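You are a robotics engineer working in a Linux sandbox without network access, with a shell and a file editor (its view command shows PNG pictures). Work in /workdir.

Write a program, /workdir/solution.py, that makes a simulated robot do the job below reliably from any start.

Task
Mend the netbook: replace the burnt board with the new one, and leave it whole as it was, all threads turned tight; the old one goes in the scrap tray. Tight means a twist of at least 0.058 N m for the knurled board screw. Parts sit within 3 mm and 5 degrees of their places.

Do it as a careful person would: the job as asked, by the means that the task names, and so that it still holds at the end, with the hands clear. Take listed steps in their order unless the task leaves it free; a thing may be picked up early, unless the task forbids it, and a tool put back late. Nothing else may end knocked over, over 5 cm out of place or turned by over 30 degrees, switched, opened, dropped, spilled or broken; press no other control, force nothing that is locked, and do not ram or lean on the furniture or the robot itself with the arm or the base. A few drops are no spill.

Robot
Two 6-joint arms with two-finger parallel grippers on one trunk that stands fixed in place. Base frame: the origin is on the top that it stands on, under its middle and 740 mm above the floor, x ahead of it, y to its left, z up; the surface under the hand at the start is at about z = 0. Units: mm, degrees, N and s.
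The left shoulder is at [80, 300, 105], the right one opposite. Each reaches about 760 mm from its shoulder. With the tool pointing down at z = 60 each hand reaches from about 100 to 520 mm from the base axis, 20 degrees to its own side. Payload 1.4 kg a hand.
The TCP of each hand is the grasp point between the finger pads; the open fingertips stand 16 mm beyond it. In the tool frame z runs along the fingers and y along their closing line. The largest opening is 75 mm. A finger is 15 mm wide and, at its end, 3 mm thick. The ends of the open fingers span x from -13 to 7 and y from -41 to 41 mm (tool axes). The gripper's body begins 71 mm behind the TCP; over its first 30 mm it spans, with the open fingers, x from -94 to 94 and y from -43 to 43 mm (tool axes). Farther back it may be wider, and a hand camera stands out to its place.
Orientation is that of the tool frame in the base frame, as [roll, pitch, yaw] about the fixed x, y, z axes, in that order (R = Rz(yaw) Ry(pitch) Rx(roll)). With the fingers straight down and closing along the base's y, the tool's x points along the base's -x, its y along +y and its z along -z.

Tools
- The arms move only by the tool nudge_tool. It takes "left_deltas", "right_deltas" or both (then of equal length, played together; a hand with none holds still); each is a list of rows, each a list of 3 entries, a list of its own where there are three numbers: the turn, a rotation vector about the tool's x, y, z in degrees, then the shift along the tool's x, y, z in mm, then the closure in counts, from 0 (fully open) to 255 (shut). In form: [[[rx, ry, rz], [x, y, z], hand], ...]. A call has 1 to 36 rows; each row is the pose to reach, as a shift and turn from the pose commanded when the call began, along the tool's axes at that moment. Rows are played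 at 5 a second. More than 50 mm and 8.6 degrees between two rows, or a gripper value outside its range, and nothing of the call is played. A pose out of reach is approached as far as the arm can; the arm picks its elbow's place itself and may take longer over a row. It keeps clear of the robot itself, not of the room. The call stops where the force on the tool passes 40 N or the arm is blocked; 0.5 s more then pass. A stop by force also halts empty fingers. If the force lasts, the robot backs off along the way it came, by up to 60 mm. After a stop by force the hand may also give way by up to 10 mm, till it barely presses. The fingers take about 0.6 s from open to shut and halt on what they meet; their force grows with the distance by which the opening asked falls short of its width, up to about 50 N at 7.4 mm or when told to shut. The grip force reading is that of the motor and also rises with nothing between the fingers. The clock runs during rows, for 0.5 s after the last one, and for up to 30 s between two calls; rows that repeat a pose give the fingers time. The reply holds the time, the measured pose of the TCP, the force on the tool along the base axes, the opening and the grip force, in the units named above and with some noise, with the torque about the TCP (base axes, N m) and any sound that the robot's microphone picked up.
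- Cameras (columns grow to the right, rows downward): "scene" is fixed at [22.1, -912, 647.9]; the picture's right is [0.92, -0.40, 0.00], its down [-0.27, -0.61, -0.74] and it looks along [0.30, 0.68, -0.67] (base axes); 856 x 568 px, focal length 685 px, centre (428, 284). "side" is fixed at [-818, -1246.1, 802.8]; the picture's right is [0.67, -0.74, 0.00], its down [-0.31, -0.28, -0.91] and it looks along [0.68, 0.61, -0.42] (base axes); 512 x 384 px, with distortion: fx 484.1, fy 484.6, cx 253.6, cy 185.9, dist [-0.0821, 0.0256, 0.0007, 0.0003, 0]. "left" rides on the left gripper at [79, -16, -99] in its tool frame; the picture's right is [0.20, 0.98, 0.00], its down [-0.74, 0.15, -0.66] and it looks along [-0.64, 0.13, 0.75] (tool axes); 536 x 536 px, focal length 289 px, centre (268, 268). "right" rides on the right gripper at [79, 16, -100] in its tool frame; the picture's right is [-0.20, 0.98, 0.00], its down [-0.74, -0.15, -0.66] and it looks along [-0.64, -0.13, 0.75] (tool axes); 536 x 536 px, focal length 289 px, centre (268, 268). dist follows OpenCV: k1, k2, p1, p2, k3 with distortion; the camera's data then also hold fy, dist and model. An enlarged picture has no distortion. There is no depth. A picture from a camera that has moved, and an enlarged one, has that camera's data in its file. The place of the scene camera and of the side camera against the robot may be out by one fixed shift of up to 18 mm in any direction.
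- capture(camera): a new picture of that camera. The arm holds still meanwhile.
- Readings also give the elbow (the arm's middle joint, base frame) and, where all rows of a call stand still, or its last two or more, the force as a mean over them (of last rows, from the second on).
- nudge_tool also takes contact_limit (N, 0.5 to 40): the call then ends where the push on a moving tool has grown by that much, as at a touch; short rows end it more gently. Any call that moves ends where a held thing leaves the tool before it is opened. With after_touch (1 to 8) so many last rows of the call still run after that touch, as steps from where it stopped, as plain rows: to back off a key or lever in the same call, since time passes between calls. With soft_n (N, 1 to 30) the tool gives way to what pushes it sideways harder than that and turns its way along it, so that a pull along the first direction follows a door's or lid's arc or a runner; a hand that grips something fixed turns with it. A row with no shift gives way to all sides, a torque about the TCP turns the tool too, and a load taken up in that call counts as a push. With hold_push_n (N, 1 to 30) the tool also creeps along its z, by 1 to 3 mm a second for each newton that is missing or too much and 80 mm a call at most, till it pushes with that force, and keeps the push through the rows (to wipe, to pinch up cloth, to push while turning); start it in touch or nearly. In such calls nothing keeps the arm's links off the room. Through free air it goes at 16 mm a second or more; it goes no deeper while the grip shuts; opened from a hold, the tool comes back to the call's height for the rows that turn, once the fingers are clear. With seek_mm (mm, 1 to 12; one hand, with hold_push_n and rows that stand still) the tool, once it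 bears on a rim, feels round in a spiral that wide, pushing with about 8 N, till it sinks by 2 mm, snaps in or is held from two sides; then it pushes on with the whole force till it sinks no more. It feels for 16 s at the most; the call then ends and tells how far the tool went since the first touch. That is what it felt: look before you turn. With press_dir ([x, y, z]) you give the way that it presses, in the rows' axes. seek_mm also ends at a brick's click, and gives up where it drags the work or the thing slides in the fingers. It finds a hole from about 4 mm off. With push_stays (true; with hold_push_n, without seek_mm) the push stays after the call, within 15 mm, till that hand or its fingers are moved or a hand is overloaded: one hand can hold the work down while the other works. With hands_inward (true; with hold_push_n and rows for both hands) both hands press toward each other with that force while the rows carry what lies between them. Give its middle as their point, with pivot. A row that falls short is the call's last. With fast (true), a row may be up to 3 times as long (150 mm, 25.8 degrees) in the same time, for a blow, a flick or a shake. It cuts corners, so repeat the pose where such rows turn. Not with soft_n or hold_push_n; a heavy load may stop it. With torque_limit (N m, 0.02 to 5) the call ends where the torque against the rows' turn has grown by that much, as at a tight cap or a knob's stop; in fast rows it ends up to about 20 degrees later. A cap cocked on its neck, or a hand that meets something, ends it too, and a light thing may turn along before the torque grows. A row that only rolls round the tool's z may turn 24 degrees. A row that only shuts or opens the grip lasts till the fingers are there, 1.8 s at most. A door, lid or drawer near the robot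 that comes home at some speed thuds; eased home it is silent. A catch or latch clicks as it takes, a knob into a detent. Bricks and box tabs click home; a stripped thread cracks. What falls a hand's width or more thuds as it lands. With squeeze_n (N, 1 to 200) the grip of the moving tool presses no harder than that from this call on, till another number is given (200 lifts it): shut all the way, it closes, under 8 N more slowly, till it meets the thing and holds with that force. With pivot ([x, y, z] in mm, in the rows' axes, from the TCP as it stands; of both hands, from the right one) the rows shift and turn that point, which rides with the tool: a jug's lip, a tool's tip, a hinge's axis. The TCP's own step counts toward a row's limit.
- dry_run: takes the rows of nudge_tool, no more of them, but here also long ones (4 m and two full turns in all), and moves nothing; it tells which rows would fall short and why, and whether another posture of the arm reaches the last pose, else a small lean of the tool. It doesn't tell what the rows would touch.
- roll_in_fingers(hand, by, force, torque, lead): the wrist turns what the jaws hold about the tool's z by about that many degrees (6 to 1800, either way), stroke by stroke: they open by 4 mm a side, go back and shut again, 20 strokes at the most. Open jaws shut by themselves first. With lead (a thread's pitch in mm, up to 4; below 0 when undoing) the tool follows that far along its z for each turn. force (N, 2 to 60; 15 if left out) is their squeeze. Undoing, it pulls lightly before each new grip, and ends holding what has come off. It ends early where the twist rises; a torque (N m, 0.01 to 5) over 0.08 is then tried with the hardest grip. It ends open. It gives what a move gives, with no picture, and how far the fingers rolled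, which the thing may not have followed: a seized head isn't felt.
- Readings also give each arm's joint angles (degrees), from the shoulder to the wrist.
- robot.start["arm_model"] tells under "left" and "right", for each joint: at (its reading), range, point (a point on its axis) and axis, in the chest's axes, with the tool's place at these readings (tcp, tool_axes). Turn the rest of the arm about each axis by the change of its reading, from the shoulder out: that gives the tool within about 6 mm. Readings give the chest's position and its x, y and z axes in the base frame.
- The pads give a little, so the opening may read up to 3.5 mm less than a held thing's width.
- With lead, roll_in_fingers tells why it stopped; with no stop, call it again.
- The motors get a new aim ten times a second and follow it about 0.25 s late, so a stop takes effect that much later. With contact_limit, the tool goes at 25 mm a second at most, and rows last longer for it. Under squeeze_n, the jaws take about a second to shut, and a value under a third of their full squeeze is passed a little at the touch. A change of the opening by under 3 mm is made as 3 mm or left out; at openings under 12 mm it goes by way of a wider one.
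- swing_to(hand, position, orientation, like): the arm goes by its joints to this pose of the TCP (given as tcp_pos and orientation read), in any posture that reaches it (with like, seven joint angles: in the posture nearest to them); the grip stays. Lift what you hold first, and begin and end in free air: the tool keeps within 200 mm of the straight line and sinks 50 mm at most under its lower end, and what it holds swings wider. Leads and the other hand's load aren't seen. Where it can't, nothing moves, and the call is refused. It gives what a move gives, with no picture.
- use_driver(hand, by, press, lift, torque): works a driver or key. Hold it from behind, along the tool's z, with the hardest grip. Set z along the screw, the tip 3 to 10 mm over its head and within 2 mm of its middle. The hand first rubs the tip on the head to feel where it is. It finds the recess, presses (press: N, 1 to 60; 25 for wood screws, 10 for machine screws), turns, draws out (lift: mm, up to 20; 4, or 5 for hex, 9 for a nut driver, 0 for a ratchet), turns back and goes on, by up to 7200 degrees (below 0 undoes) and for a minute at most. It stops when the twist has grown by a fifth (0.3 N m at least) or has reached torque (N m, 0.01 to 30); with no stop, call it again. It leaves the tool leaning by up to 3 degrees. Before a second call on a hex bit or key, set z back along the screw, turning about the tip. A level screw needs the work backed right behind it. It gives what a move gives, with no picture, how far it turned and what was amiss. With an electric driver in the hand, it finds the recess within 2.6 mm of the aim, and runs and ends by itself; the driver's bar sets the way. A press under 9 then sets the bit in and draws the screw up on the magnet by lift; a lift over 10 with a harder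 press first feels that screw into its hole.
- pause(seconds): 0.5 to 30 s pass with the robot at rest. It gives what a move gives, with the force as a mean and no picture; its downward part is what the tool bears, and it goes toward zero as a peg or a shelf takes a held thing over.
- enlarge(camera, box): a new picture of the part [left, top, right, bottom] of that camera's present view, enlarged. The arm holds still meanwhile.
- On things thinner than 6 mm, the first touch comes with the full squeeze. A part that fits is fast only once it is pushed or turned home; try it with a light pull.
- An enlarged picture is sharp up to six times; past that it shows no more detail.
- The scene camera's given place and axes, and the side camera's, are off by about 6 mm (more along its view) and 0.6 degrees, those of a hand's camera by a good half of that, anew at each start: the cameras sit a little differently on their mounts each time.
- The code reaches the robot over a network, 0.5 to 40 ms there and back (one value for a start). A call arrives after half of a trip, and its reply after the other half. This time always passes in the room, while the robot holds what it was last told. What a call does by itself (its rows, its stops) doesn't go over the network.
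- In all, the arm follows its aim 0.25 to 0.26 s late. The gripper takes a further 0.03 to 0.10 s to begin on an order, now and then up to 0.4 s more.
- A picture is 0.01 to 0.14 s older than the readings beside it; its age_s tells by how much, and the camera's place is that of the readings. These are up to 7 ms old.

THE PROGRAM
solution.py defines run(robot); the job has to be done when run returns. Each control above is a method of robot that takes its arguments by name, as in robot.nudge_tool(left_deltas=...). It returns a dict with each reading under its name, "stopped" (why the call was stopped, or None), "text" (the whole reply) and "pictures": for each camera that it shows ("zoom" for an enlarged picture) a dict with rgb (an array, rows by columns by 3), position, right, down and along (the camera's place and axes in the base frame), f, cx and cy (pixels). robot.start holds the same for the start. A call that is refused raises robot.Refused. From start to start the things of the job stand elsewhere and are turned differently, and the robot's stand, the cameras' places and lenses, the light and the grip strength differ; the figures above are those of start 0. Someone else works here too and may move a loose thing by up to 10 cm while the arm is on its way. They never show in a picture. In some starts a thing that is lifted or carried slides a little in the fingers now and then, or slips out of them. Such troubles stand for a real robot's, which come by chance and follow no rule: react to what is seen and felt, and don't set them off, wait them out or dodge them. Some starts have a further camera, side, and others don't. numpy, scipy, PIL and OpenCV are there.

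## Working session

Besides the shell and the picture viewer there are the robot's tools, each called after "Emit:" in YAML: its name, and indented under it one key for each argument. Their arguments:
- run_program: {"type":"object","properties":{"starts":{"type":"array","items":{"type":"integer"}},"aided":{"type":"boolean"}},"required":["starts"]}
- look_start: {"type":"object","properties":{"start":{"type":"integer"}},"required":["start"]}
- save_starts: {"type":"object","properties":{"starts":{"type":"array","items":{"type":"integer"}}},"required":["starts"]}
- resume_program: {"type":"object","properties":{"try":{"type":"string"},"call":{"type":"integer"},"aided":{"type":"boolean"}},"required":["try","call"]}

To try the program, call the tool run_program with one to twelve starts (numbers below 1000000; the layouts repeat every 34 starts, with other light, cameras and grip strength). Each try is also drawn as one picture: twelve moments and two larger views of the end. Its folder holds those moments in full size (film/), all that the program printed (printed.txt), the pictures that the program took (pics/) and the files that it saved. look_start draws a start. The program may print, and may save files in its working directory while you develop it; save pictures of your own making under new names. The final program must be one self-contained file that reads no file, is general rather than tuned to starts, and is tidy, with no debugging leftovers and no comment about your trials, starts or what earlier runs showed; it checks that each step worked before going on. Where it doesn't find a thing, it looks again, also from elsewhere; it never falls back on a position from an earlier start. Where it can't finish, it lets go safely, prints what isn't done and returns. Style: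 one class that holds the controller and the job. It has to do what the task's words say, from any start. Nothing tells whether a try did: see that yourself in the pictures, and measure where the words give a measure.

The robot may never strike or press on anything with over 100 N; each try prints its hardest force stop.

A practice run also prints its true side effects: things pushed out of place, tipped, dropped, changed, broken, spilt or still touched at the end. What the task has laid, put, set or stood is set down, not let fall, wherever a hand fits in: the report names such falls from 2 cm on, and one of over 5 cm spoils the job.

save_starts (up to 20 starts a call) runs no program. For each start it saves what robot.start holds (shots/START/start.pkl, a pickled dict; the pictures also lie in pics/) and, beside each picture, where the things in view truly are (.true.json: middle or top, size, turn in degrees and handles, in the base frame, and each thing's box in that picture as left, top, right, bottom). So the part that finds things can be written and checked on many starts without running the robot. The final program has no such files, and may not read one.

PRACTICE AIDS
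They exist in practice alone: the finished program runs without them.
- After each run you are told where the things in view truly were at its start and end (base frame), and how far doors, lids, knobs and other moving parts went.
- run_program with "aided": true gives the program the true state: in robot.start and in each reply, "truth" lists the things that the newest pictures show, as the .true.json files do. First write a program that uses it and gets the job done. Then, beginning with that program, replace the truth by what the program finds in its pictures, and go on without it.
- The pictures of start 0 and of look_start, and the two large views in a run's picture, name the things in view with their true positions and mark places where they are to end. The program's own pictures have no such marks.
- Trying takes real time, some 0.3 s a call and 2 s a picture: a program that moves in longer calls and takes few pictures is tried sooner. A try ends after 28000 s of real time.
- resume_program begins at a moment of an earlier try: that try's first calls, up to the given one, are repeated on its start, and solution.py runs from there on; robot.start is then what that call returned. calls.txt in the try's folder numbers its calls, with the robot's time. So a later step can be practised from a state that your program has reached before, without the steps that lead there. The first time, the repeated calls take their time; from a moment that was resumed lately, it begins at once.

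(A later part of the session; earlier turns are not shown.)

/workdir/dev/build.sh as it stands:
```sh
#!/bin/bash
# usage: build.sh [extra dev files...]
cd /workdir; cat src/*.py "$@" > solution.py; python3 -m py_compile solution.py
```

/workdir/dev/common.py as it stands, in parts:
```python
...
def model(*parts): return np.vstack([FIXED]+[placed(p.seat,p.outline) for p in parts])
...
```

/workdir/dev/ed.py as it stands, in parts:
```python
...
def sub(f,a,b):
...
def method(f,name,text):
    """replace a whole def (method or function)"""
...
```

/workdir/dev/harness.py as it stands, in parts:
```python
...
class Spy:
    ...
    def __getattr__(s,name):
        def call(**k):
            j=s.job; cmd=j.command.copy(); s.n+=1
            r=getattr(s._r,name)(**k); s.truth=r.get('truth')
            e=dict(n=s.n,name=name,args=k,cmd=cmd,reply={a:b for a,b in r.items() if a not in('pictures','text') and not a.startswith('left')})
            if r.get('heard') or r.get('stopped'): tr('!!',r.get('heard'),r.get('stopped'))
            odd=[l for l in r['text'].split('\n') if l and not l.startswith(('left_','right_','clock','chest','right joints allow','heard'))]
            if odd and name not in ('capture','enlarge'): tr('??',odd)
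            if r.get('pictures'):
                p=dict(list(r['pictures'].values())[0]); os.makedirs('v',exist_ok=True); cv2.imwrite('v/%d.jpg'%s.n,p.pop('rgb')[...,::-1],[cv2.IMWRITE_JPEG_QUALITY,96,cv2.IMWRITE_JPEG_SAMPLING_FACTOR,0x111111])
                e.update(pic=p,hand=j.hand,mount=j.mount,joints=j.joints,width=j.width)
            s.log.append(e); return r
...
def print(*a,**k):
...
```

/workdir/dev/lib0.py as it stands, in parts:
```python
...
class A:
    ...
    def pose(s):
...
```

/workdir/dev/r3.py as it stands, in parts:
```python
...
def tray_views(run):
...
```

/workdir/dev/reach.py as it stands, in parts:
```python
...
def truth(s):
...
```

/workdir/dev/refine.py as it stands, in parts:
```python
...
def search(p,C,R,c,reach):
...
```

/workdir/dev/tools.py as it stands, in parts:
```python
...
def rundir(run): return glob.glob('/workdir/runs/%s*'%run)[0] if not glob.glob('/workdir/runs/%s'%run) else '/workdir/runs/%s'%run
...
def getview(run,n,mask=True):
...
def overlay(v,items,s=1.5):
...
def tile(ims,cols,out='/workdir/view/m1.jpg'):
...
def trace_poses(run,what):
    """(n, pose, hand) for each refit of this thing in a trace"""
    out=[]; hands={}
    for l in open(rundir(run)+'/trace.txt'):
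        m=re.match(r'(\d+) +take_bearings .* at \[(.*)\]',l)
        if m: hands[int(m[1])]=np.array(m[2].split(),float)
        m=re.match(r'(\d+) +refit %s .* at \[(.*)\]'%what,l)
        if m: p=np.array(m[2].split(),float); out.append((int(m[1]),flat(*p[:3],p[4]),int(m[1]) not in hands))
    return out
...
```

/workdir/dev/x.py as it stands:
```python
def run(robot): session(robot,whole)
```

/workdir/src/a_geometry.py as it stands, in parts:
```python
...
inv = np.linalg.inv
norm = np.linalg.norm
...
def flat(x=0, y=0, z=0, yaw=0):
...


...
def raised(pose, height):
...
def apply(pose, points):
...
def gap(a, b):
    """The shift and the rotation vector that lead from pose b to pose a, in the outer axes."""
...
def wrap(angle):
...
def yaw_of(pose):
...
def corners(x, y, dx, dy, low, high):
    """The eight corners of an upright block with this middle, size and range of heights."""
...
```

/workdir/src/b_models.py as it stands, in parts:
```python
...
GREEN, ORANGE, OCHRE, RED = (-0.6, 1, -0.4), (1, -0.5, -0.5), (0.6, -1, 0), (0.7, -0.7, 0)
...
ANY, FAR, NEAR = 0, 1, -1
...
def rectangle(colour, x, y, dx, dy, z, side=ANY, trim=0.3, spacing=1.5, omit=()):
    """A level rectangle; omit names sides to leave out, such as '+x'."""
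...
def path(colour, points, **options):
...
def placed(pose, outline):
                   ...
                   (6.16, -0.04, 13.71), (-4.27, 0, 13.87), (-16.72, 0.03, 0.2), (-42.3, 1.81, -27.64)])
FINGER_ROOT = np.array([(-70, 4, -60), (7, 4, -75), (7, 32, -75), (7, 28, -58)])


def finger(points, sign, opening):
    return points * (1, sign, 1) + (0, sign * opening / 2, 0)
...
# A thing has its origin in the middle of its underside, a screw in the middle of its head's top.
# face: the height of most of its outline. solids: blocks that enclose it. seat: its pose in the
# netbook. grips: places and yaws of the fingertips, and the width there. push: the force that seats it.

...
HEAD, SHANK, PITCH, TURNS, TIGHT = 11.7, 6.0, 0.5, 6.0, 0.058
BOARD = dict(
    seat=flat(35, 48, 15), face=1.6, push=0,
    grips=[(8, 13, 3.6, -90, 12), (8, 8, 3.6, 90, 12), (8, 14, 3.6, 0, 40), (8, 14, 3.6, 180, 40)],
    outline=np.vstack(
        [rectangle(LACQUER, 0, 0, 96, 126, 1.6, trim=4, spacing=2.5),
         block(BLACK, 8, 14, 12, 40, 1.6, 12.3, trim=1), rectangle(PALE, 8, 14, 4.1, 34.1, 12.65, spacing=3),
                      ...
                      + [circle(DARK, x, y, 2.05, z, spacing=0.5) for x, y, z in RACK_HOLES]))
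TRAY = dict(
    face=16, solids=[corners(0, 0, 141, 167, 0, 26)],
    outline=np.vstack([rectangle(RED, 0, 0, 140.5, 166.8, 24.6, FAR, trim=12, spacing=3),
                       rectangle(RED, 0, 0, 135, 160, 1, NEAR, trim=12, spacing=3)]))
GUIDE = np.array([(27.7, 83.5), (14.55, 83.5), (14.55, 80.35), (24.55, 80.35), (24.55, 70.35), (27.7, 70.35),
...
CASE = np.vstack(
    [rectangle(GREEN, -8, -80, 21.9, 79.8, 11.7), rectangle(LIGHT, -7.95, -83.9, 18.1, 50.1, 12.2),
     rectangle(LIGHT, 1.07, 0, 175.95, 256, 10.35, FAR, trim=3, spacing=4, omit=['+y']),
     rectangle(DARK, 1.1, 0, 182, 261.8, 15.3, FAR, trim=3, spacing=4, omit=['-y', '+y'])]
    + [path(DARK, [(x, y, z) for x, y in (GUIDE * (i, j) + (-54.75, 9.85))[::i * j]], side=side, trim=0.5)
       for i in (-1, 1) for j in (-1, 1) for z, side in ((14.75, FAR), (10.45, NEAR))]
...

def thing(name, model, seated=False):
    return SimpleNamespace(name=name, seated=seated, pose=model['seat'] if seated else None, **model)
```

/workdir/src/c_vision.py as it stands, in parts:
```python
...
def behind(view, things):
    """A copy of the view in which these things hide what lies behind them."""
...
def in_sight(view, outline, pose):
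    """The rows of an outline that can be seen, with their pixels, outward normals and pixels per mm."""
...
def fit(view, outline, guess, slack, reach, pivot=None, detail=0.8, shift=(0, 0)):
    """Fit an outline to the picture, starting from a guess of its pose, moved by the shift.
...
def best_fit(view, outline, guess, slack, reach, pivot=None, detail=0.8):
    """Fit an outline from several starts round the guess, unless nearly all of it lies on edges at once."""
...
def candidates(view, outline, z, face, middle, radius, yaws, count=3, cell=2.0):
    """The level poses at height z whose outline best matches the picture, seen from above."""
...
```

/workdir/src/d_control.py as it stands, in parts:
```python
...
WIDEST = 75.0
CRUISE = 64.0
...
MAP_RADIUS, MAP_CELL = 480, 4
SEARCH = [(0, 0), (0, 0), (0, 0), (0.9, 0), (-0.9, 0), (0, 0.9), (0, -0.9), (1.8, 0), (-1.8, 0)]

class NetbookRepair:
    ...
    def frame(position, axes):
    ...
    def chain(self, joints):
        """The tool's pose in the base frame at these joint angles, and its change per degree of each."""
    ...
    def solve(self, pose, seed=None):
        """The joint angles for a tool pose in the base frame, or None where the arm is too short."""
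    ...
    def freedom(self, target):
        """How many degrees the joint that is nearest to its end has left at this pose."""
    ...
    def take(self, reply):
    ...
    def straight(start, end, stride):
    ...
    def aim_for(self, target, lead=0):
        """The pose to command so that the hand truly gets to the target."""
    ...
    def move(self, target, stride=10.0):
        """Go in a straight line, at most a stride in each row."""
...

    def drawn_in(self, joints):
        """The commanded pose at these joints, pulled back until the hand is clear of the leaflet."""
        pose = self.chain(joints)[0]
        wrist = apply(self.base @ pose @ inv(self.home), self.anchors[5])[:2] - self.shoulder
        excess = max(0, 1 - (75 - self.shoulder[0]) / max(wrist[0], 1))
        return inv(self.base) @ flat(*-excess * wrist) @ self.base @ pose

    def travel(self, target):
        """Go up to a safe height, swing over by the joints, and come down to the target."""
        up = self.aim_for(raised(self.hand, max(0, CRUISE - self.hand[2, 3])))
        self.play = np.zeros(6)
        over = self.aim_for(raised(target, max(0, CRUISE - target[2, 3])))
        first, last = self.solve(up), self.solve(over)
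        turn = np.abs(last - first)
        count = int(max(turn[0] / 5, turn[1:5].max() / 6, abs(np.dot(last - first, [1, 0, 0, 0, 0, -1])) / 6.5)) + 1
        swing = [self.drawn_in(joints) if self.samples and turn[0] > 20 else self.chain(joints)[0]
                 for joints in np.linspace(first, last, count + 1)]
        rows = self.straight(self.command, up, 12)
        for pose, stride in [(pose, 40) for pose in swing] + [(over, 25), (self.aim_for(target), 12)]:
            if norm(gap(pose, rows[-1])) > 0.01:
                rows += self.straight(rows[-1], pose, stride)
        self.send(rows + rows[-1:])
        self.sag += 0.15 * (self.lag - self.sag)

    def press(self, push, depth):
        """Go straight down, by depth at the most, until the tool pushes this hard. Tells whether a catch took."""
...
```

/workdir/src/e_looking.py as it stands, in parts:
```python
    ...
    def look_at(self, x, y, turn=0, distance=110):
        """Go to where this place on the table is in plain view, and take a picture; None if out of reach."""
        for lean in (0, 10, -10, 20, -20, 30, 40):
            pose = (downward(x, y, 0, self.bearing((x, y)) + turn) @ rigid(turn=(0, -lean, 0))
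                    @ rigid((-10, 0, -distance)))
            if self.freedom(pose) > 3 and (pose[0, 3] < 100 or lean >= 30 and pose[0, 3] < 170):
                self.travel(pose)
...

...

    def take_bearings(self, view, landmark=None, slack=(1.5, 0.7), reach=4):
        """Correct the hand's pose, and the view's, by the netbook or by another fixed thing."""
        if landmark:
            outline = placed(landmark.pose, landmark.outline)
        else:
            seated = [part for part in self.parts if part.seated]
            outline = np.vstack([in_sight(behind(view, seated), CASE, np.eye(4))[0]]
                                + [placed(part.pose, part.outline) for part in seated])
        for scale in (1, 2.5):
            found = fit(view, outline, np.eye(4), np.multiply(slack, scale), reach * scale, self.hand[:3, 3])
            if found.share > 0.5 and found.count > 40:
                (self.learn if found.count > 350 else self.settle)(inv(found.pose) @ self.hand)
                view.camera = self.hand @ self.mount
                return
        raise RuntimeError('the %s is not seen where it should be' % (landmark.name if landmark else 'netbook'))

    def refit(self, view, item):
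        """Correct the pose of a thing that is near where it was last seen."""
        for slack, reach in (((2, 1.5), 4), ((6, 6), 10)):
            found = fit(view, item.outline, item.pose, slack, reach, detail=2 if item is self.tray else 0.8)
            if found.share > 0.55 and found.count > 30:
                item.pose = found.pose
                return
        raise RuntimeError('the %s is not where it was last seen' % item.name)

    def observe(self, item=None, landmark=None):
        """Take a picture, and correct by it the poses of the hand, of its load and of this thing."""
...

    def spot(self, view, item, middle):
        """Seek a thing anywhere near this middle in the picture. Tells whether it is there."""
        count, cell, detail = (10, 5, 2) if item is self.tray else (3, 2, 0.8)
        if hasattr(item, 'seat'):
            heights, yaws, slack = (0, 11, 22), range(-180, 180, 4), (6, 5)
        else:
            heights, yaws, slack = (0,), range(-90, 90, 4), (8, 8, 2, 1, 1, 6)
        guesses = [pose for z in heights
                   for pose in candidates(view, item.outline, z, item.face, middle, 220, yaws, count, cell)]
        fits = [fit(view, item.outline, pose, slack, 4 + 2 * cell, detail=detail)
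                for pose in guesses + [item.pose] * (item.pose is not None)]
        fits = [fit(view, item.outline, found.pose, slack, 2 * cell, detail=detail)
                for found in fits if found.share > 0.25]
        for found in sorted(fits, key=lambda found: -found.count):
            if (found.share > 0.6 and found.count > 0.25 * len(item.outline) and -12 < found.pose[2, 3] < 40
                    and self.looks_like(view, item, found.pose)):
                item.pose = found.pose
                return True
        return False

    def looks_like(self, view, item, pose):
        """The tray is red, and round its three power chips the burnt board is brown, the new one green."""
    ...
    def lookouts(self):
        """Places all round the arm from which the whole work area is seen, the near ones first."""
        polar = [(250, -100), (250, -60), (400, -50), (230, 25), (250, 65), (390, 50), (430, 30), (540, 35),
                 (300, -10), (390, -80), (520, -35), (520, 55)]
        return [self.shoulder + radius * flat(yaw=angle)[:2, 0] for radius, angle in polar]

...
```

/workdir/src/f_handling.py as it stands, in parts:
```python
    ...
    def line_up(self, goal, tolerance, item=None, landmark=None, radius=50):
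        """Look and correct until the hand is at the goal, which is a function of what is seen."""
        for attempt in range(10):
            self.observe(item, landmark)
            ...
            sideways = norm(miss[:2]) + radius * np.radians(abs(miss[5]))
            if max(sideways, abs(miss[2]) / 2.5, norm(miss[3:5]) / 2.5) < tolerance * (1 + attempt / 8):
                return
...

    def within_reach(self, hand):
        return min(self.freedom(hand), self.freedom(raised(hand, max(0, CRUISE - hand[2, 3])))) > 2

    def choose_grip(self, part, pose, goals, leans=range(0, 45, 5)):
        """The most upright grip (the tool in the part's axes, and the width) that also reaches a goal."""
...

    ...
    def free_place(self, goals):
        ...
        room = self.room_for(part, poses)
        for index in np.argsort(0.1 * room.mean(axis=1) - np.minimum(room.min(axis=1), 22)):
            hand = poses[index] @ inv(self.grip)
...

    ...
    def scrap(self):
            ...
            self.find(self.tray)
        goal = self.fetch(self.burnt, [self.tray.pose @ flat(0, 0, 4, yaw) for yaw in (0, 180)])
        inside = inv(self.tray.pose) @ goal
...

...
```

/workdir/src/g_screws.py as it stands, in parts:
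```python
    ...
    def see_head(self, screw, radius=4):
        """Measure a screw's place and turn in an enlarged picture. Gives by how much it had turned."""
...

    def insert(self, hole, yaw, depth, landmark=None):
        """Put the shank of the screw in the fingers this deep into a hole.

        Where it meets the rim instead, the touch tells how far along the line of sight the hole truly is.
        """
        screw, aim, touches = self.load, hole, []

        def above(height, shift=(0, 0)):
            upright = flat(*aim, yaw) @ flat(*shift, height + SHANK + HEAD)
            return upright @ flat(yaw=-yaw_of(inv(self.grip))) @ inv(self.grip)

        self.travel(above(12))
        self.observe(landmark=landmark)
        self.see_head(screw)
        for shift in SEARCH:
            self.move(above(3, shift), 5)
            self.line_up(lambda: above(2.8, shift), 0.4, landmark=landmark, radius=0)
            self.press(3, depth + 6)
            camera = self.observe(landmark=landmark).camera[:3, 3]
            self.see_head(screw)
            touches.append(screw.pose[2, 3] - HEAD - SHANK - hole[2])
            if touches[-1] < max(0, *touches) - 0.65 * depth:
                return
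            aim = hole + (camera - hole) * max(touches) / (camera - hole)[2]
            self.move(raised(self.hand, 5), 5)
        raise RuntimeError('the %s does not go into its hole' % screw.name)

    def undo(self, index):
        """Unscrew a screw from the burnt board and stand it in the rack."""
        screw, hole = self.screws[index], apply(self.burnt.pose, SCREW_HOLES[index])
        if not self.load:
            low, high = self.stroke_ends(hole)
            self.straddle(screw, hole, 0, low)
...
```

```bash
cd /workdir; cat > /tmp/s3.py <<'E'
import pickle,re,collections
D=pickle.load(open('/workdir/runs/024_start0/dry.pkl','rb'))
radii=list(range(340,60,-10))
tab=collections.OrderedDict()
for b,rel,lean,z,t,fr in D:
    m=re.search(r'row ([\d, ]+) \(row (\d+): (.*?);',t)
    if not m: s='ok' if 'REF' not in t else 'REF'
    else:
        rows=[int(x) for x in m[1].split(',')]
        # last run of failing rows
        k=28
        while k in rows: k-=1
        rmin=radii[k-1] if k else 999
        fmin=min([r for r,f in zip(radii,fr) if f>0] or [999])
        why=m[3][:7].replace('joint ','j').replace('the arm','B') if rows[0]==k+1 else '?'
        s='%d%s/%d'%(rmin,why,fmin)
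    tab.setdefault((b,lean,z),[]).append(s)
for k,v in tab.items(): print('%4d %3d %2d'%k,' '.join('%-10s'%s for s in v))
E
python3 /tmp/s3.py; python3 -c "
import pickle
s=pickle.load(open('/workdir/shots/0/start.pkl','rb')); m=s['arm_model']['right']
for k in m: print(k,m[k])"
```

```text
-110 -20 18 170B/160   150B/110   90B/70     130B/70    140B/70    160B/70    190B/70   
-110 -20 64 160j1/160  150B/110   110B/70    120?/70    150B/70    150B/70    150B/70   
-110   0 18 160B/70    160B/70    100B/70    170B/70    150B/70    160B/70    180B/70   
-110   0 64 150B/70    150B/70    100B/70    140B/70    140B/70    150B/70    140B/70   
-110  20 18 330j6/999  170B/70    130B/70    200B/70    160B/70    160B/70    340j6/999 
-110  20 64 330j6/999  140B/70    110B/70    190B/70    140B/70    150B/70    320?/999  
-110  35 18 999j6/999  180B/100   150B/70    260B/80    180B/100   160B/100   999j6/999 
-110  35 64 999j6/999  140B/100   130B/80    220B/70    140B/100   150B/100   999j6/999 
 -70 -20 18 190B/70    160B/70    140B/70    130B/70    130B/70    140B/70    160B/70   
 -70 -20 64 150B/70    150B/70    140B/70    120?/70    100B/70    150B/70    150B/70   
 -70   0 18 180B/70    160B/70    150B/70    170B/70    140B/70    150B/70    160B/70   
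 -70   0 64 140B/70    150B/70    140B/70    140B/70    120B/70    140B/70    150B/70   
 -70  20 18 310j6/999  160B/70    160B/70    200B/70    140B/70    170B/70    340j6/999 
 -70  20 64 310j6/999  150B/70    140B/70    190B/70    120B/70    140B/70    340j6/999 
 -70  35 18 999j6/999  160B/100   170B/70    240B/80    210B/70    180B/100   999j6/999 
 -70  35 64 999j6/999  150B/100   140B/80    220B/70    130B/80    140B/100   999j6/999 
   0 -20 18 150B/70    120B/70    ok         130B/70    130B/70    120B/70    150B/70   
   0 -20 64 150B/70    120B/70    80B/70     100?/70    100B/70    120B/70    150B/70   
   0   0 18 140B/70    130B/70    90B/70     170B/70    140B/70    130B/70    150B/70   
   0   0 64 140B/70    130B/70    100B/70    150B/70    120B/70    130B/70    140B/70   
   0  20 18 310j6/999  130B/70    120B/70    200B/70    140B/70    130B/70    340j6/999 
   0  20 64 310j6/999  130B/70    110B/70    190B/70    120B/70    130B/70    340j6/999 
   0  35 18 999j6/999  130B/100   140B/70    200B/80    180B/70    130B/100   999j6/999 
   0  35 64 999j6/999  130B/100   130B/80    220B/70    130B/80    130B/100   999j6/999 
  45 -20 18 140B/70    120B/70    ok         130B/70    130B/70    150B/70    190B/70   
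  45 -20 64 150B/70    120B/70    90B/70     110?/70    120B/70    130B/70    150B/70   
  45   0 18 150B/70    130B/70    90B/70     170B/70    140B/70    140B/70    170B/70   
  45   0 64 140B/70    130B/70    100B/70    140B/70    120B/70    130B/70    140B/70   
  45  20 18 320j6/999  130B/70    120B/70    200B/70    150B/70    140B/70    330j6/999 
  45  20 64 320j6/999  140B/70    110B/70    190B/70    120B/70    140B/70    330j6/999 
  45  35 18 999j6/999  150B/100   170B/70    240B/80    150B/70    140B/100   999j6/999 
  45  35 64 999j6/999  130B/100   130B/80    220B/70    130B/80    140B/100   999j6/999 
  70 -20 18 170B/70    150B/70    90B/70     130B/70    260B/70    340B/70    300B/70   
  70 -20 64 150B/70    150B/70    100B/70    120?/70    150B/70    150B/70    150B/70   
  70   0 18 170B/70    160B/70    90B/70     170B/70    150B/70    170B/70    190B/70   
  70   0 64 150B/70    150B/70    100B/70    140B/70    140B/70    150B/70    140B/70   
  70  20 18 340j6/999  300B/70    130B/70    200B/70    170B/70    160B/70    330j6/999 
  70  20 64 330j6/999  150B/70    110B/70    190B/70    140B/70    150B/70    320?/999  
  70  35 18 999j6/999  330B/100   150B/70    260B/80    180B/70    160B/100   999j6/999 
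  70  35 64 999j6/999  310B/100   130B/80    220B/70    140B/80    150B/100   999j6/999 
  85 -20 18 180B/70    160B/70    290B/70    330B/70    999B/70    999B/70    999B/70   
  85 -20 64 160B/70    160B/70    290B/70    999j4/70   330B/70    999B/70    999B/70   
  85   0 18 260B/70    320B/70    300?/70    999B/70    999B/70    999B/70    999B/70   
  85   0 64 160B/70    320B/70    290B/70    330B/70    340B/70    999B/70    999B/70   
  85  20 18 999B/999   999B/70    999B/70    999B/70    999B/70    999B/70    340j6/999 
  85  20 64 320j6/999  999B/70    130B/70    320B/70    330B/70    160B/70    340j6/999 
  85  35 18 999B/999   180?/100   999B/70    999B/80    999B/70    170B/100   999j6/999 
  85  35 64 999j6/999  160?/100   310B/80    340B/70    330B/80    160B/100   999j6/999 
at [0.23, 24.79, 0.0, 72.9, 81.85, 89.84, 0.51]
range [[-148.0, 173.0], [-88.0, 118.0], [0.0, 0.0], [2.0, 175.0], [-88.0, 88.0], [2.0, 178.0], [-118.0, 118.0]]
point [[60.0, -300.0, -40.9], [80.0, -299.9, 0.0], [80.0, -299.9, 0.0], [190.7, -299.5, 239.7], [441.5, -298.5, 266.4], [481.6, -298.3, 192.7], [442.4, -298.4, 157.1]]
axis [[0.0, 0.0, 1.0], [-0.004, 1.0, 0.0], [0.0, 0.0, 0.0], [-0.004, 1.0, 0.0], [-0.004, 1.0, 0.0], [-1.0, -0.004, -0.008], [0.008, 0.0029, -1.0]]
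slides [False, False, False, False, False, False, False]
tcp [399.4, -297.8, 25.7]
tool_axes [[-1.0, 0.005, -0.008], [0.0049, 1.0, 0.0029], [0.008, 0.0029, -1.0]]
```

```bash
cd /workdir; cat > /tmp/s4.py <<'E'
__name__='x'
exec(open('/workdir/dev/reach.py').read()); exec(open('/workdir/dev/r3.py').read())
O1=TRAY['outline']
O2=np.vstack([rectangle(RED, 0, 0, 140.5, 166.8, 24.6, trim=12, spacing=3), rectangle(RED, 0, 0, 135, 160, 1, NEAR, trim=12, spacing=6)])
def spot(v,O,mid,slack):
    g=candidates(v,O,0,16,mid,220,range(-90,90,4),10,5)
    fs=[fit(v,O,p,slack,14,detail=2) for p in g]
    fs=[best_fit(v,O,flat(*f.pose[:2,3],0,yaw_of(f.pose)),slack,8,detail=2) for f in fs if f.share>.25]
    return max(fs,key=lambda f:f.count)
for d in sorted(glob.glob('/workdir/runs/02[23]_*')):
    run=os.path.basename(d); s=int(run.split('start')[1])%34; T=truth(s)
    if 'scrap tray' not in T: continue
    o=np.array(T['burnt board']['centre'][:2])-(35,48.5); t=T['scrap tray']; P=flat(*(t['centre'][:2]-o),0,wrap(t['yaw']+90))
    V=[x for x in tray_views(run) if x[2]]
    out=run[-3:]
    for n,p,sp in V[:1]+V[1:][-1:]:
        v=getview(run,n); e=lambda q:'%5.1f %5.1f %5.1f'%(*gap(q,P)[:2],(yaw_of(q)-yaw_of(P)+90)%180-90)
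        out+=' | '+e(p)
        for O,sl in ((O2,(8,8,.7,.3,.3,6)),):
            f=spot(v,O,p[:2,3],sl); out+=' > %s z%4.1f %d/%.2f'%(e(f.pose),f.pose[2,3],f.count,f.share)
    print(out)
E
python3 /tmp/s4.py
```

```text
104 |   3.7  -2.1  -0.2 >   2.3  -2.1   0.2 z 0.6 109/0.78 |   1.5   0.9  -0.5 >   2.1  -1.7  -0.3 z 1.0 156/0.92
105 |   3.6  -4.3  -0.3 >   0.1  -4.0  -0.0 z 3.4 157/0.81 |   3.1  -3.2   0.2 >   3.1  -3.2   0.2 z 3.2 143/0.92
109 |  -0.9  -2.4   0.4 >  -1.0  -2.4   0.4 z-0.0 85/1.00 |   1.4  -2.7   0.4 >   1.4  -2.7   0.4 z 0.4 136/1.00
110 |  -0.0  -3.7  -0.2 >  18.3  -4.3  -0.2 z 1.0 88/0.57 |   0.9  -2.3  -0.1 >   0.9  -2.4  -0.1 z 2.7 146/1.00
112 |   0.7  -2.1   0.8 >   0.4  -1.7   0.5 z 0.6 91/0.87 |   1.3  -2.4   0.0 >   1.2  -2.3   0.0 z 0.3 150/0.89
125 |   0.5  -3.4  -0.3 >   0.5  -4.3  -0.1 z 0.1 114/1.00 |   2.2  -3.3  -0.2 >   2.2  -3.4  -0.2 z 1.8 134/1.00
108 |  -1.0   8.1  -1.3 >  -0.5   0.7   0.0 z 1.4 111/0.81 |   2.4  -1.3  -0.1 >   2.4  -1.3  -0.2 z 0.4 153/0.91
113 |  -1.3  -2.9   0.1 >  -1.5  -2.8   0.2 z 1.8 89/0.91
117 |  -0.2  -3.6  -0.0 >   0.0  -4.3   0.2 z 1.0 102/0.94 |   1.2  -2.9  -0.0 >   1.1  -2.9  -0.0 z 1.6 142/1.00
119 |   0.8  -5.0   0.1 >   0.9  -5.2   0.2 z 1.3 91/1.00 |   2.1  -3.4   0.4 >   2.0  -3.3   0.4 z 1.8 147/1.00
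123 |  -0.5  -4.4   0.2 >  -0.6  -4.4   0.3 z 1.1 127/1.00 |   1.9  -3.5   0.2 >   1.9  -3.5   0.2 z 1.7 140/0.92
124 |   1.9  -4.7   0.4 >   0.9  -4.4   0.1 z 3.6 141/0.82 |   4.5  -4.6   0.0 >   1.5  -3.7   0.4 z 4.2 151/0.79
126 |  -0.8   8.1  -0.6 >   1.2  -0.4   0.2 z 0.3 101/0.81 |   2.6  -1.5   0.2 >   2.5  -1.5   0.2 z 0.5 145/1.00
128 |   2.4  -5.7  -0.0 >   0.0  -4.9   0.3 z 0.5 85/0.77 |   2.7  -2.6  -0.2 >   2.6  -2.6  -0.1 z 1.3 152/0.92
131
133 |  10.9  -8.9  -0.7 > -109.6 -190.2 -79.7 z-0.1 85/0.49 |  11.2  -2.6   0.7 >   2.8  -2.1   0.2 z 0.9 138/0.91
135 |  -1.2  -2.0  -0.3 >  -0.8  -2.7  -0.0 z 0.9 111/0.97 |   0.9  -1.6   0.1 >   1.0  -1.7   0.1 z 0.8 141/1.00
```

```bash
cd /workdir; grep -A28 "==== scrapping" runs/023_start124/trace.txt | sed -e 's/  */ /g; s/\[ /[/g; s/take_bearings/tb/; s/ lag \[[^]]*\]//' | cut -c1-170; grep PRINT runs/023_start124/trace.txt | cut -c1-200;  grep PRINT runs/023_start133/trace.txt | cut -c1-200
```

```text
359 ==== scrapping the burnt board
360 travel [35.09 -237.14 106.79 20. -42.4 ] miss [0.99 0.77 0.16] F [2.8, -2.6, 3.0]
362 spot scrap tray True 74/0.46 68/0.56 74/0.46 98/0.64 73/0.46 153/0.97 [59.01 -255.89 2.75 1.2 -12.95]
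363 travel [41.15 62. 65.79 10. -0. ] miss [1.03 0.43 1.6 ] F [4.5, -0.4, 1.8]
364 tb 234/0.87 [0.68 0.68 0.67 -0.15 0.38 -0.16] at [40.81 62.26 64.87 9.37 0.32]
364 refit burnt board 354/0.82 [-0.2 0.39 0.3 0.01 0.09 -0.09] at [34.8 48.39 15.3 0.09 -0.09]
366 tb 497/0.85 [0.4 0.64 0.48 -0.03 -0.12 -0.05] at [40.94 62.43 49.69 10.19 -0.03]
366 refit burnt board 331/0.82 [0. -0.03 -0.02 0.01 -0.01 -0.02] at [34.81 48.36 15.29 0.08 -0.11]
366 line_up calls 1 [0.07 -0.09 -0.61 -0.03 0.27 -0.08]
368 tb 459/0.84 [-0.11 -0.71 -0.04 0.02 -0.1 -0.09] at [40.77 62.37 35.12 10.29 -0.01]
368 refit burnt board 310/0.80 [-0.05 -0.01 0.01 0.02 0.04 -0.04] at [34.76 48.35 15.3 0.12 -0.14]
368 line_up calls 1 [0.21 -0.05 -1.03 -0.03 0.41 -0.13]
369 hold burnt board 39.3 31.3
371 refit burnt board 296/0.79 [-0.12 -0.78 -0.23 -0. 0.13 -0.18] at [34.95 47.37 26.94 0.35 -0.43]
371 tb 156/0.93 [-0.58 0.25 -0.49 0.12 -0.04 0.21] at [40.36 61.64 45.54 10.13 0. ]
372 travel [68.03 -243.06 65.55 10.11 -12.73] miss [1.86 -0.31 1.48] F [8.2, -6.4, 1.3]
373 refit burnt board 311/0.81 [0.47 -0.08 -6.07 0.29 -2.15 0.3 ] at [57.42 -255.5 39.25 1.22 -13.02]
373 refit FAILED the scrap tray is not where it was last seen ['33/0.28', '59/0.54']
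373 line_up FAILED the scrap tray is not where it was last seen ['311/0.81', '33/0.28', '59/0.54']
373 free_place [-356.8 -198.01 0. 0. -177. ] 21.875
374 travel [-362.2 -212.55 66.79 8.44 -177.05] miss [0.39 0.94 -0.13] F [-0.4, -5.1, -0.6]
375 refit burnt board 331/0.86 [-0.18 -0.08 -0.15 0.19 0.01 -0.16] at [-357.4 -198.87 42.06 0.48 -176.82]
377 press (3, 16) calls 1 [0.65 0.08 -1.45] F [-0.9, -1.1, 8.2] over 2.6 False
381 refit burnt board 350/0.84 [0.3 -0.56 0.38 -1.84 0.82 -0.03] at [-358.13 -199.33 8.25 2.21 -177. ]
381 PRINT Trouble in scrapping the burnt board: the scrap tray is not where it was last seen.
382 travel [38.08 -236.95 106.79 20. -42.14] miss [1.84 -1. -0.56] F [-6.7, 7.3, -2.8]
384 spot scrap tray True 84/0.69 73/0.45 153/0.97 153/0.97 74/0.46 153/0.97 [58.3 -256.03 2.9 1.06 -12.97]
385 travel [-360.25 -209.1 110. 0. -102.21] miss [-0.94 2.98 0.86] F [-1.7, -3.8, 0.5]
386 spot burnt board True 362/0.81 362/0.81 362/0.81 107/0.26 362/0.81 362/0.81 [-357.03 -198.04 8.26 1.59 -176.77]
381 PRINT Trouble in scrapping the burnt board: the scrap tray is not where it was last seen.
413 PRINT Trouble in scrapping the burnt board: the scrap tray is not where it was last seen.
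437 PRINT Trouble in scrapping the burnt board: the scrap tray is not where it was last seen.
462 PRINT Trouble in scrapping the burnt board: the scrap tray is not where it was last seen.
874 PRINT Trouble in fitting the cooler: right hand out of reach, approached as far as the arm can.
877 PRINT Trouble in fitting the cooler: right hand out of reach, approached as far as the arm can.
905 PRINT Trouble in fitting the cooler: right hand out of reach, approached as far as the arm can.
932 PRINT Trouble in fitting the cooler: right hand out of reach, approached as far as the arm can.
959 PRINT Trouble in fitting the cooler: right hand out of reach, approached as far as the arm can.
987 PRINT Trouble in fitting the cooler: right hand out of reach, approached as far as the arm can.
987 PRINT GAVE UP at fitting the cooler
988 PRINT real time 1431 cpu 85
51 PRINT Trouble in clearing the screw rack: right hand out of reach, approached as far as the arm can.
54 PRINT Trouble in clearing the screw rack: right hand out of reach, approached as far as the arm can.
57 PRINT Trouble in clearing the screw rack: right hand out of reach, approached as far as the arm can.
60 PRINT Trouble in clearing the screw rack: right hand out of reach, approached as far as the arm can.
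446 PRINT Trouble in scrapping the burnt board: the burnt board does not lie flat in the tray.
1001 PRINT mended; twists [0.144, 0.103, 0.13]
1001 PRINT real time 1240 cpu 33
```

```bash
cd /workdir; cat > /tmp/s5.py <<'E'
__name__='x'
exec(open('/workdir/dev/reach.py').read()); exec(open('/workdir/dev/r3.py').read())
O2=np.vstack([rectangle(RED, 0, 0, 140.5, 166.8, 24.6, trim=12, spacing=3), rectangle(RED, 0, 0, 135, 160, 1, NEAR, trim=12, spacing=6)])
ims=[]
for run in ('023_start124','023_start133','023_start117'):
    V=tray_views(run); 
    n0=[int(l.split()[0]) for l in open(rundir(run)+'/trace.txt') if '==== scrapping' in l][0]
    P=[x for x in V if x[0]>n0][0][1]
    B=[(n,p) for n,p,_ in trace_poses(run,'burnt board') if p[1,3]<-150][0]
    v=getview(run,B[0]); b=thing('b',BOARD); b.pose=B[1]; v=behind(v,[b]); P=flat(*P[:2,3],0,yaw_of(P))
    f=best_fit(v,O2,P,(6,6,2,.7,.7,3),8,detail=2); print(run,B[0],f.count,f.share,gap(f.pose,P))
    ims+=[overlay(v,[(O2,P)],.95),overlay(v,[(O2,f.pose)],.95)]
tile(ims[::2]+ims[1::2],3)
E
python3 /tmp/s5.py
```

```text
023_start124 373 73 0.7934782608695652 [-1.26  5.45 -5.83 -0.84 -0.17 -0.63]
023_start133 436 126 0.875 [-9.21 10.38  1.66 -0.91  0.3   0.07]
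023_start117 401 133 0.8807947019867549 [-0.55  0.19  2.4  -1.28  0.45 -0.09]
```

View /workdir/view/m1.jpg

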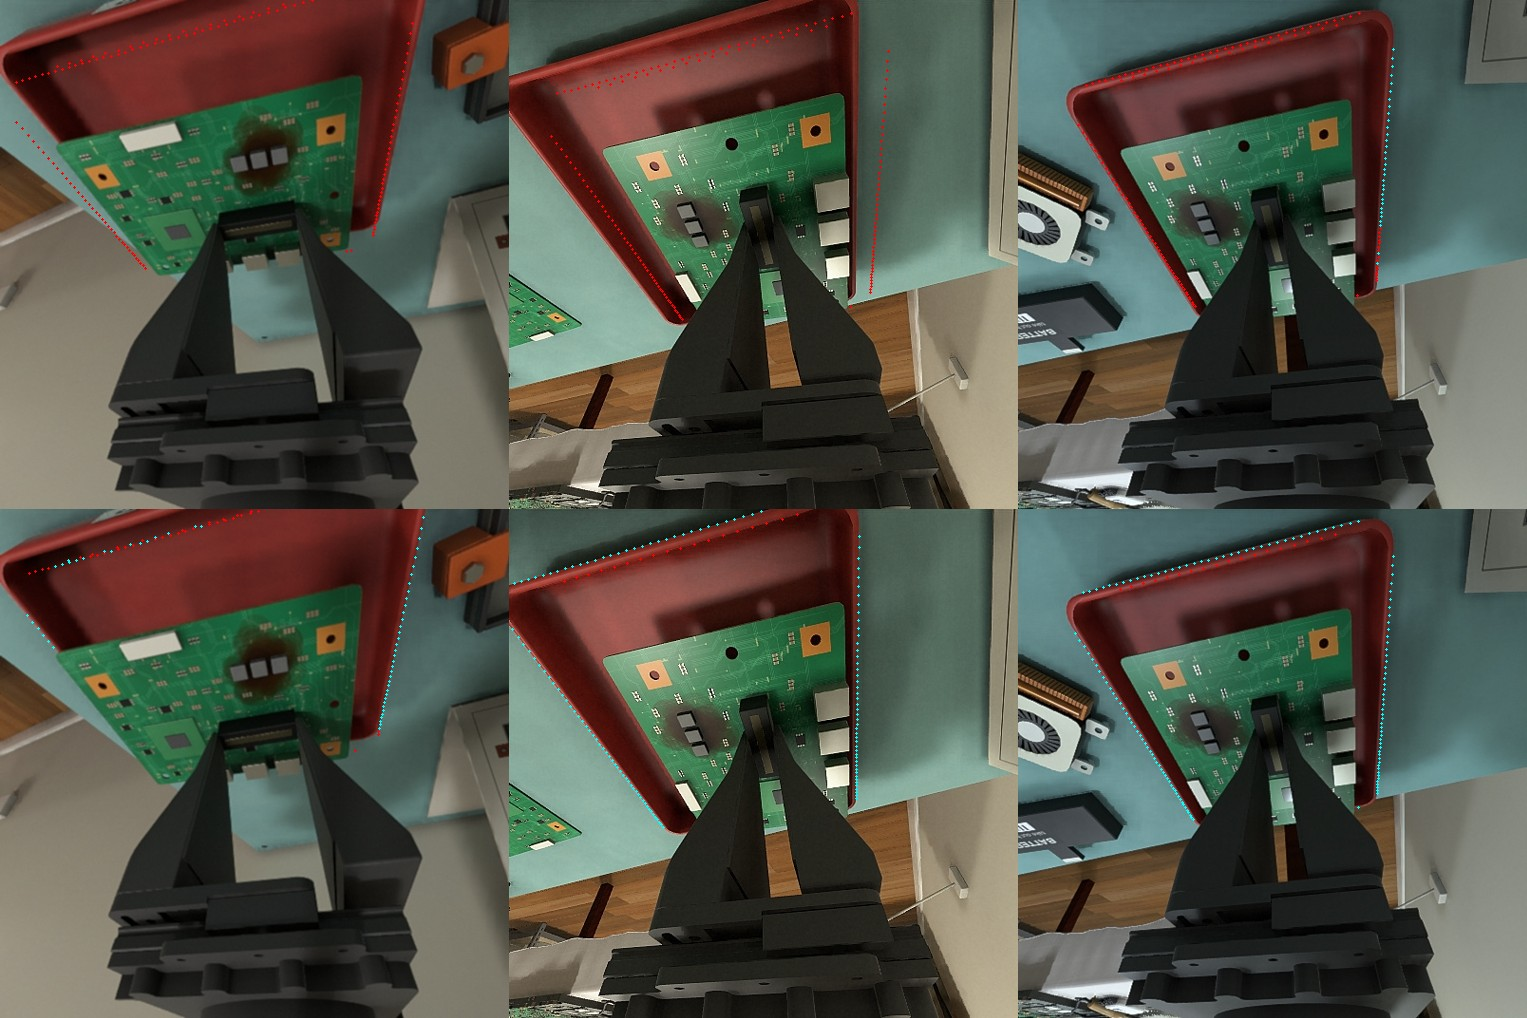

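```bash
cd /workdir; python3 - <<'E'
import pickle
for run,ns in (('023_start133',(51,54)),('023_start124',(874,))):
    L={e['n']:e for e in pickle.load(open('/workdir/runs/%s/log.pkl'%run,'rb'))}
    for n in ns: print(len(L[n]['args']['right_deltas']),{k:v for k,v in L[n]['reply'].items() if 'reach' in k or 'stop' in k or 'tcp' in k})
D=pickle.load(open('/workdir/runs/024_start0/dry.pkl','rb'))
print([t for *_,t,f in D if 'short' not in t][:2])
E
for r in runs/02[23]_*; do grep -A60 "==== setting" $r/trace.txt | awk '/press/{p=1} /see_head/&&p{print; p=0} /==== tight/{p=0}' | sed -e 's/.* at \[ *//; s/\].*//' | awk '{printf "%.1f ", $3-34.3}'; echo; done
```

```text
6 {'stopped': None, 'right_tcp_pos': [-11.6, -516.9, 33.0], 'right hand out of reach, approached as far as the arm can': "row 5 (row 5: the arm would meet the robot's body; short by 3.0 mm and 0.0 degrees)"}
6 {'stopped': None, 'right_tcp_pos': [3.2, -518.3, 32.1], 'right hand out of reach, approached as far as the arm can': "row 6 (row 6: the arm would meet the robot's body; short by 9.0 mm and 0.0 degrees)"}
17 {'stopped': None, 'right_tcp_pos': [109.7, -439.3, 60.0], 'right hand out of reach, approached as far as the arm can': "row 16 (row 16: the arm would meet the robot's body; short by 4.0 mm and 0.0 degrees)"}
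['every row is in reach', 'every row is in reach']
-4.8 -4.1 -0.7 -3.7 
-2.9 -3.1 -4.7 
-0.0 -2.8 -4.3 -3.5 
-4.5 -4.5 -2.8 
-4.6 -3.8 -3.5 
-3.4 -3.1 -3.5 
-3.5 -2.6 -3.1 
-1.4 -1.5 -0.8 -3.8 

-3.9 -4.2 -3.6 
-1.1 -4.1 -3.0 -3.5 
-0.9 -3.9 -4.4 -4.2 
-3.9 -1.9 -4.7 
-0.8 -3.7 -3.1 -0.2 -3.2 
-0.7 -0.7 -3.7 -1.1 -4.0 -3.7 

-3.5 -2.9 -3.5 
-1.9 -1.3 
```

```bash
cd /workdir; cat > /tmp/e.py <<'E'
exec(open('/workdir/dev/ed.py').read())
# ---- models
sub('b',"""TRAY = dict(
    face=16, solids=[corners(0, 0, 141, 167, 0, 26)],
    outline=np.vstack([rectangle(RED, 0, 0, 140.5, 166.8, 24.6, FAR, trim=12, spacing=3),
                       rectangle(RED, 0, 0, 135, 160, 1, NEAR, trim=12, spacing=3)]))""",
"""TRAY = dict(
    face=16, grain=2.5, solids=[corners(0, 0, 141, 167, 0, 26)],
    outline=np.vstack([rectangle(RED, 0, 0, 140.5, 166.8, 24.6, trim=12, spacing=3),
                       rectangle(RED, 0, 0, 135, 160, 1, NEAR, trim=12, spacing=6)]))""")
sub('b',"""def thing(name, model, seated=False):
    return SimpleNamespace(name=name, seated=seated, pose=model['seat'] if seated else None, **model)""",
"""def thing(name, model, seated=False):
    return SimpleNamespace(name=name, seated=seated, pose=model['seat'] if seated else None, **{'grain': 1, **model})""")
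sub('b',"""# face: the height of most of its outline. solids: blocks that enclose it. seat: its pose in the
# netbook. grips: places and yaws of the fingertips, and the width there. push: the force that seats it.""",
"""# face: the height of most of its outline. grain: how coarse that outline is. solids: blocks that
# enclose it. seat: its pose in the netbook. grips: places and yaws of the fingertips, and the width
# there. push: the force that seats it.""")
sub('b',"""(7, 32, -75), (7, 28, -58)])
""","""(7, 32, -75), (7, 28, -58)])
# The outermost points of the hand: its fingertips, the back of its body, and its camera.
HAND = np.array([(0, -41, 15), (0, 41, 15), (-94, -43, -71), (-94, 43, -71), (100, -5, -90), (100, 37, -90)])
""")
# ---- control
method('d','send','''
    def rows(self, poses):
        """The rows that lead through these poses of the readings' frame."""
        closure = int(round(255 * (1 - self.opening / WIDEST)))
        steps = [gap(inv(self.command) @ pose, np.eye(4)).round(3).tolist() for pose in poses]
        return [[step[3:], step[:3], closure] for step in steps]

    def send(self, poses, **limits):
        """Play these poses. A lost load is an error, and so is a stop unless a torque limit asks for it."""
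        for first in range(0, len(poses), 36):
            batch = poses[first:first + 36]
            self.take(self.robot.nudge_tool(right_deltas=self.rows(batch), **limits))
            stop = self.reply['stopped']
            if 'out of reach' in self.reply['text'] and norm(gap(batch[-1], self.read)) > 12:
                stop = stop or 'a pose is out of reach'
            self.command = self.read if stop else batch[-1]
            if self.load:
                self.load.pose = self.hand @ self.grip
                if self.width < self.held_width - 3:
                    lost, self.load = self.load, None
                    raise RuntimeError('the %s slipped out of the fingers' % lost.name)
            if stop and 'torque_limit' not in limits:
                raise RuntimeError(stop)
''')
method('d','drawn_in','''
    def drawn_in(self, pose):
        """A commanded pose, pulled back until hand and load are clear of the leaflet behind the netbook."""
        points = np.vstack([HAND] + ([apply(self.grip, np.vstack(self.load.solids))] if self.load else []))
        x, _, z = apply(self.base @ pose, points).T
        return inv(self.base) @ flat(min(0, 105 - np.max(x - 0.35 * z))) @ self.base @ pose

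    def route(self, target):
        """The poses that lead up to a safe height, over by the joints, and down to the target."""
        up = self.aim_for(raised(self.hand, max(0, CRUISE - self.hand[2, 3])))
        over = self.aim_for(raised(target, max(0, CRUISE - target[2, 3])))
        first, last = self.solve(up), self.solve(over)
        turn = np.abs(last - first)
        count = int(max(turn[0] / 5, turn[1:5].max() / 6, abs(np.dot(last - first, [1, 0, 0, 0, 0, -1])) / 6.5)) + 1
        swing = [self.chain(joints)[0] for joints in np.linspace(first, last, count + 1)]
        if norm(gap(over, up)[:2]) > 110:
            swing = [self.drawn_in(pose) for pose in swing]
        poses = self.straight(self.command, up, 12)
        for pose, stride in [(pose, 40) for pose in swing] + [(over, 25), (self.aim_for(target), 12)]:
            if norm(gap(pose, poses[-1])) > 0.01:
                poses += self.straight(poses[-1], pose, stride)
        return poses

    def clears_body(self, target):
        """Whether the arm gets to the target without meeting the robot; close to it, the robot is asked."""
        x, y, _ = apply(inv(self.base), target[:3, 3]) - self.anchors[0]
        if np.hypot(x, y) > 270 and (x > 130 or y < 0):
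            return True
        return 'fall short' not in self.robot.dry_run(right_deltas=self.rows(self.route(target)[::-3][::-1]))['text']
''')
method('d','travel','''
    def travel(self, target):
        poses = self.route(target)
        self.play = np.zeros(6)
        self.send(poses + poses[-1:])
        self.sag += 0.15 * (self.lag - self.sag)
''')
# ---- looking
method('e','take_bearings','''
    def take_bearings(self, view, landmark=None, slack=(1.5, 0.7), reach=4):
        """Correct the hand's pose, and the view's, by the netbook or by another thing."""
        if landmark:
            outline = placed(landmark.pose, landmark.outline)
        else:
            seated = [part for part in self.parts if part.seated]
            outline = np.vstack([in_sight(behind(view, seated), CASE, np.eye(4))[0]]
                                + [placed(part.pose, part.outline) for part in seated])
        found = best_fit(view, outline, np.eye(4), slack, reach, self.hand[:3, 3])
        hand = inv(found.pose) @ self.hand
        if found.share < (0.75 if landmark else 0.5) or found.count < 40 or norm(gap(hand, self.hand)) > 3 * reach:
            raise RuntimeError('the %s is not seen where it should be' % (landmark.name if landmark else 'netbook'))
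        (self.learn if found.count > 350 else self.settle)(hand)
        view.camera = self.hand @ self.mount
''')
method('e','refit','''
    def refit(self, view, item):
        """Correct the pose of a thing that is near where it was last seen."""
        found = best_fit(view, item.outline, item.pose, (2 * item.grain, 1.5), 4 * item.grain, detail=0.8 * item.grain)
        if found.share < 0.55 or found.count < 30:
            raise RuntimeError('the %s is not where it was last seen' % item.name)
        item.pose = found.pose
''')
method('e','spot','''
    def spot(self, view, item, middle):
        """Seek a thing anywhere near this middle in the picture. Tells whether it is there."""
        cell, detail = 2 * item.grain, 0.8 * item.grain
        if hasattr(item, 'seat'):
            heights, yaws, slack = (0, 11, 22), range(-180, 180, 4), (6, 5)
        else:
            heights, yaws, slack = (0,), range(-90, 90, 4), (8, 8, 0.7, 0.3, 0.3, 6)
        guesses = [pose for z in heights
                   for pose in candidates(view, item.outline, z, item.face, middle, 220, yaws, 2 * cell, cell)]
        fits = [fit(view, item.outline, pose, slack, 4 + 2 * cell, detail=detail)
                for pose in guesses + [item.pose] * (item.pose is not None)]
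        fits = [best_fit(view, item.outline, found.pose, slack, 2 * cell, detail=detail)
                for found in fits if found.share > 0.25]
        for found in sorted(fits, key=lambda found: -found.count):
            if (found.share > 0.6 and found.count > 0.25 * len(item.outline) and -12 < found.pose[2, 3] < 40
                    and self.looks_like(view, item, found.pose)):
                item.pose = found.pose
                return True
        return False
''')
sub('e',"""        polar = [(250, -100), (250, -60), (400, -50), (230, 25), (250, 65), (390, 50), (430, 30), (540, 35),
                 (300, -10), (390, -80), (520, -35), (520, 55)]""","""        polar = [(310, -105), (280, -70), (400, -50), (230, 25), (250, 65), (390, 50), (430, 30), (520, 42),
                 (300, -10), (410, -80), (200, -45), (520, -35), (520, 60)]""")
sub('e',"""            if self.freedom(pose) > 3 and (pose[0, 3] < 100 or lean >= 30 and pose[0, 3] < 170):""",
"""            if self.freedom(pose) > 3 and pose[0, 3] < (100 if lean < 30 else 170) and self.clears_body(pose):""")
# ---- handling
sub('f',"for attempt in range(10):","for attempt in range(12):"); sub('f',"(1 + attempt / 8)","(1 + attempt / 6)")
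sub('f',"""        return min(self.freedom(hand), self.freedom(raised(hand, max(0, CRUISE - hand[2, 3])))) > 2
""","""        over = raised(hand, max(0, CRUISE - hand[2, 3]))
        return min(self.freedom(hand), self.freedom(over)) > 2 and self.clears_body(hand)
""")
sub('f',"leans=range(0, 45, 5)):","leans=(*range(0, 45, 5), -10, -17, -25)):")
sub('f',"""        for index in np.argsort(0.1 * room.mean(axis=1) - np.minimum(room.min(axis=1), 22)):""",
"""        cramp = np.maximum(0, 280 - norm([pose[:2, 3] - self.shoulder for pose in poses], axis=1))
        for index in np.argsort(0.1 * room.mean(axis=1) + 0.15 * cramp - np.minimum(room.min(axis=1), 22)):""")
sub('f',"for yaw in (0, 180)])","for yaw in (180, 0)])")
# ---- screws
method('g','insert','''
    def insert(self, hole, yaw, depth, landmark=None):
        """Put the shank of the screw in the fingers this deep into a hole.

        A first touch beside the hole gives its height, and so how far along the line of sight it truly is.
        """
        screw, aim = self.load, hole

        def above(height, shift):
            upright = flat(*aim, yaw) @ flat(*shift, height + SHANK + HEAD)
            return upright @ flat(yaw=-yaw_of(inv(self.grip))) @ inv(self.grip)

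        def touch(height, shift, tolerance):
            self.move(above(height, shift), 5)
            self.line_up(lambda: above(height, shift), tolerance, landmark=landmark, radius=0)
            self.press(3, depth + height + 4)
            self.observe(landmark=landmark)
            self.see_head(screw)
            return screw.pose[2, 3] - HEAD - SHANK - hole[2]

        self.travel(above(12, BESIDE))
        self.observe(landmark=landmark)
        self.see_head(screw)
        surface = touch(4, BESIDE, 1.2)
        ray = (self.hand @ self.mount)[:3, 3] - hole
        aim = hole + ray * surface / ray[2]
        for shift in SEARCH:
            self.move(raised(self.hand, 5), 5)
            if touch(2.8, shift, 0.45) < surface - 0.65 * depth:
                return
        raise RuntimeError('the %s does not go into its hole' % screw.name)
''')
sub('d',"SEARCH = [(0, 0), (0, 0), (0, 0), (0.9, 0)","BESIDE = (0, 4.2)\nSEARCH = [(0, 0), (0, 0), (0.9, 0)")
E
python3 /tmp/e.py; grep -n "self.play = np.zeros" -B3 -A3 src/d_control.py | tail -12
```

```text
36:        self.play = np.zeros(6)
37-        self.sag = np.zeros(6)
38-        self.samples = []
39-        self.table_tint = None
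--
223-
224-    def travel(self, target):
225-        poses = self.route(target)
226:        self.play = np.zeros(6)
227-        self.send(poses + poses[-1:])
228-        self.sag += 0.15 * (self.lag - self.sag)
229-
```

```bash
cd /workdir; cat > /tmp/e.py <<'E'
exec(open('/workdir/dev/ed.py').read())
sub('d',"up = self.aim_for(raised(self.hand, max(0, CRUISE - self.hand[2, 3])))","up = raised(self.chain(self.joints + self.sag)[0], max(0, CRUISE - self.hand[2, 3]))")
sub('d',"        if norm(gap(over, up)[:2]) > 110:","        if self.samples and norm(gap(over, up)[:2]) > 110:")
sub('d',"""        poses = self.route(target)
        self.play = np.zeros(6)
""","""        self.play = np.zeros(6)
        poses = self.route(target)
""")
sub('/workdir/dev/harness.py',"if odd and name not in ('capture','enlarge')","if odd and name not in ('capture','enlarge') and 'every row' not in odd[0]")
E
python3 /tmp/e.py; dev/build.sh dev/harness.py dev/x.py
cat > dev/leaf.py <<'E'
import sys,glob,re
for d in sorted(glob.glob('/workdir/runs/%s_*'%sys.argv[1])):
    s=int(d.split('start')[1]); t=open(d+'/printed.txt').read().strip().split('\n')
    print(s,'L%d'%(s%34),' | '.join(x.replace('Trouble in ','')[:90] for x in t))
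E
ls runs/023_start133 | grep -v state; python3 -c "print([(n,n%34) for n in (165,167,158,169,147,139,159,144)])"
```

```text
calls.txt
film
film.png
log.pkl
pics
printed.txt
solution.py
trace.txt
v
[(165, 29), (167, 31), (158, 22), (169, 33), (147, 11), (139, 3), (159, 23), (144, 8)]
```

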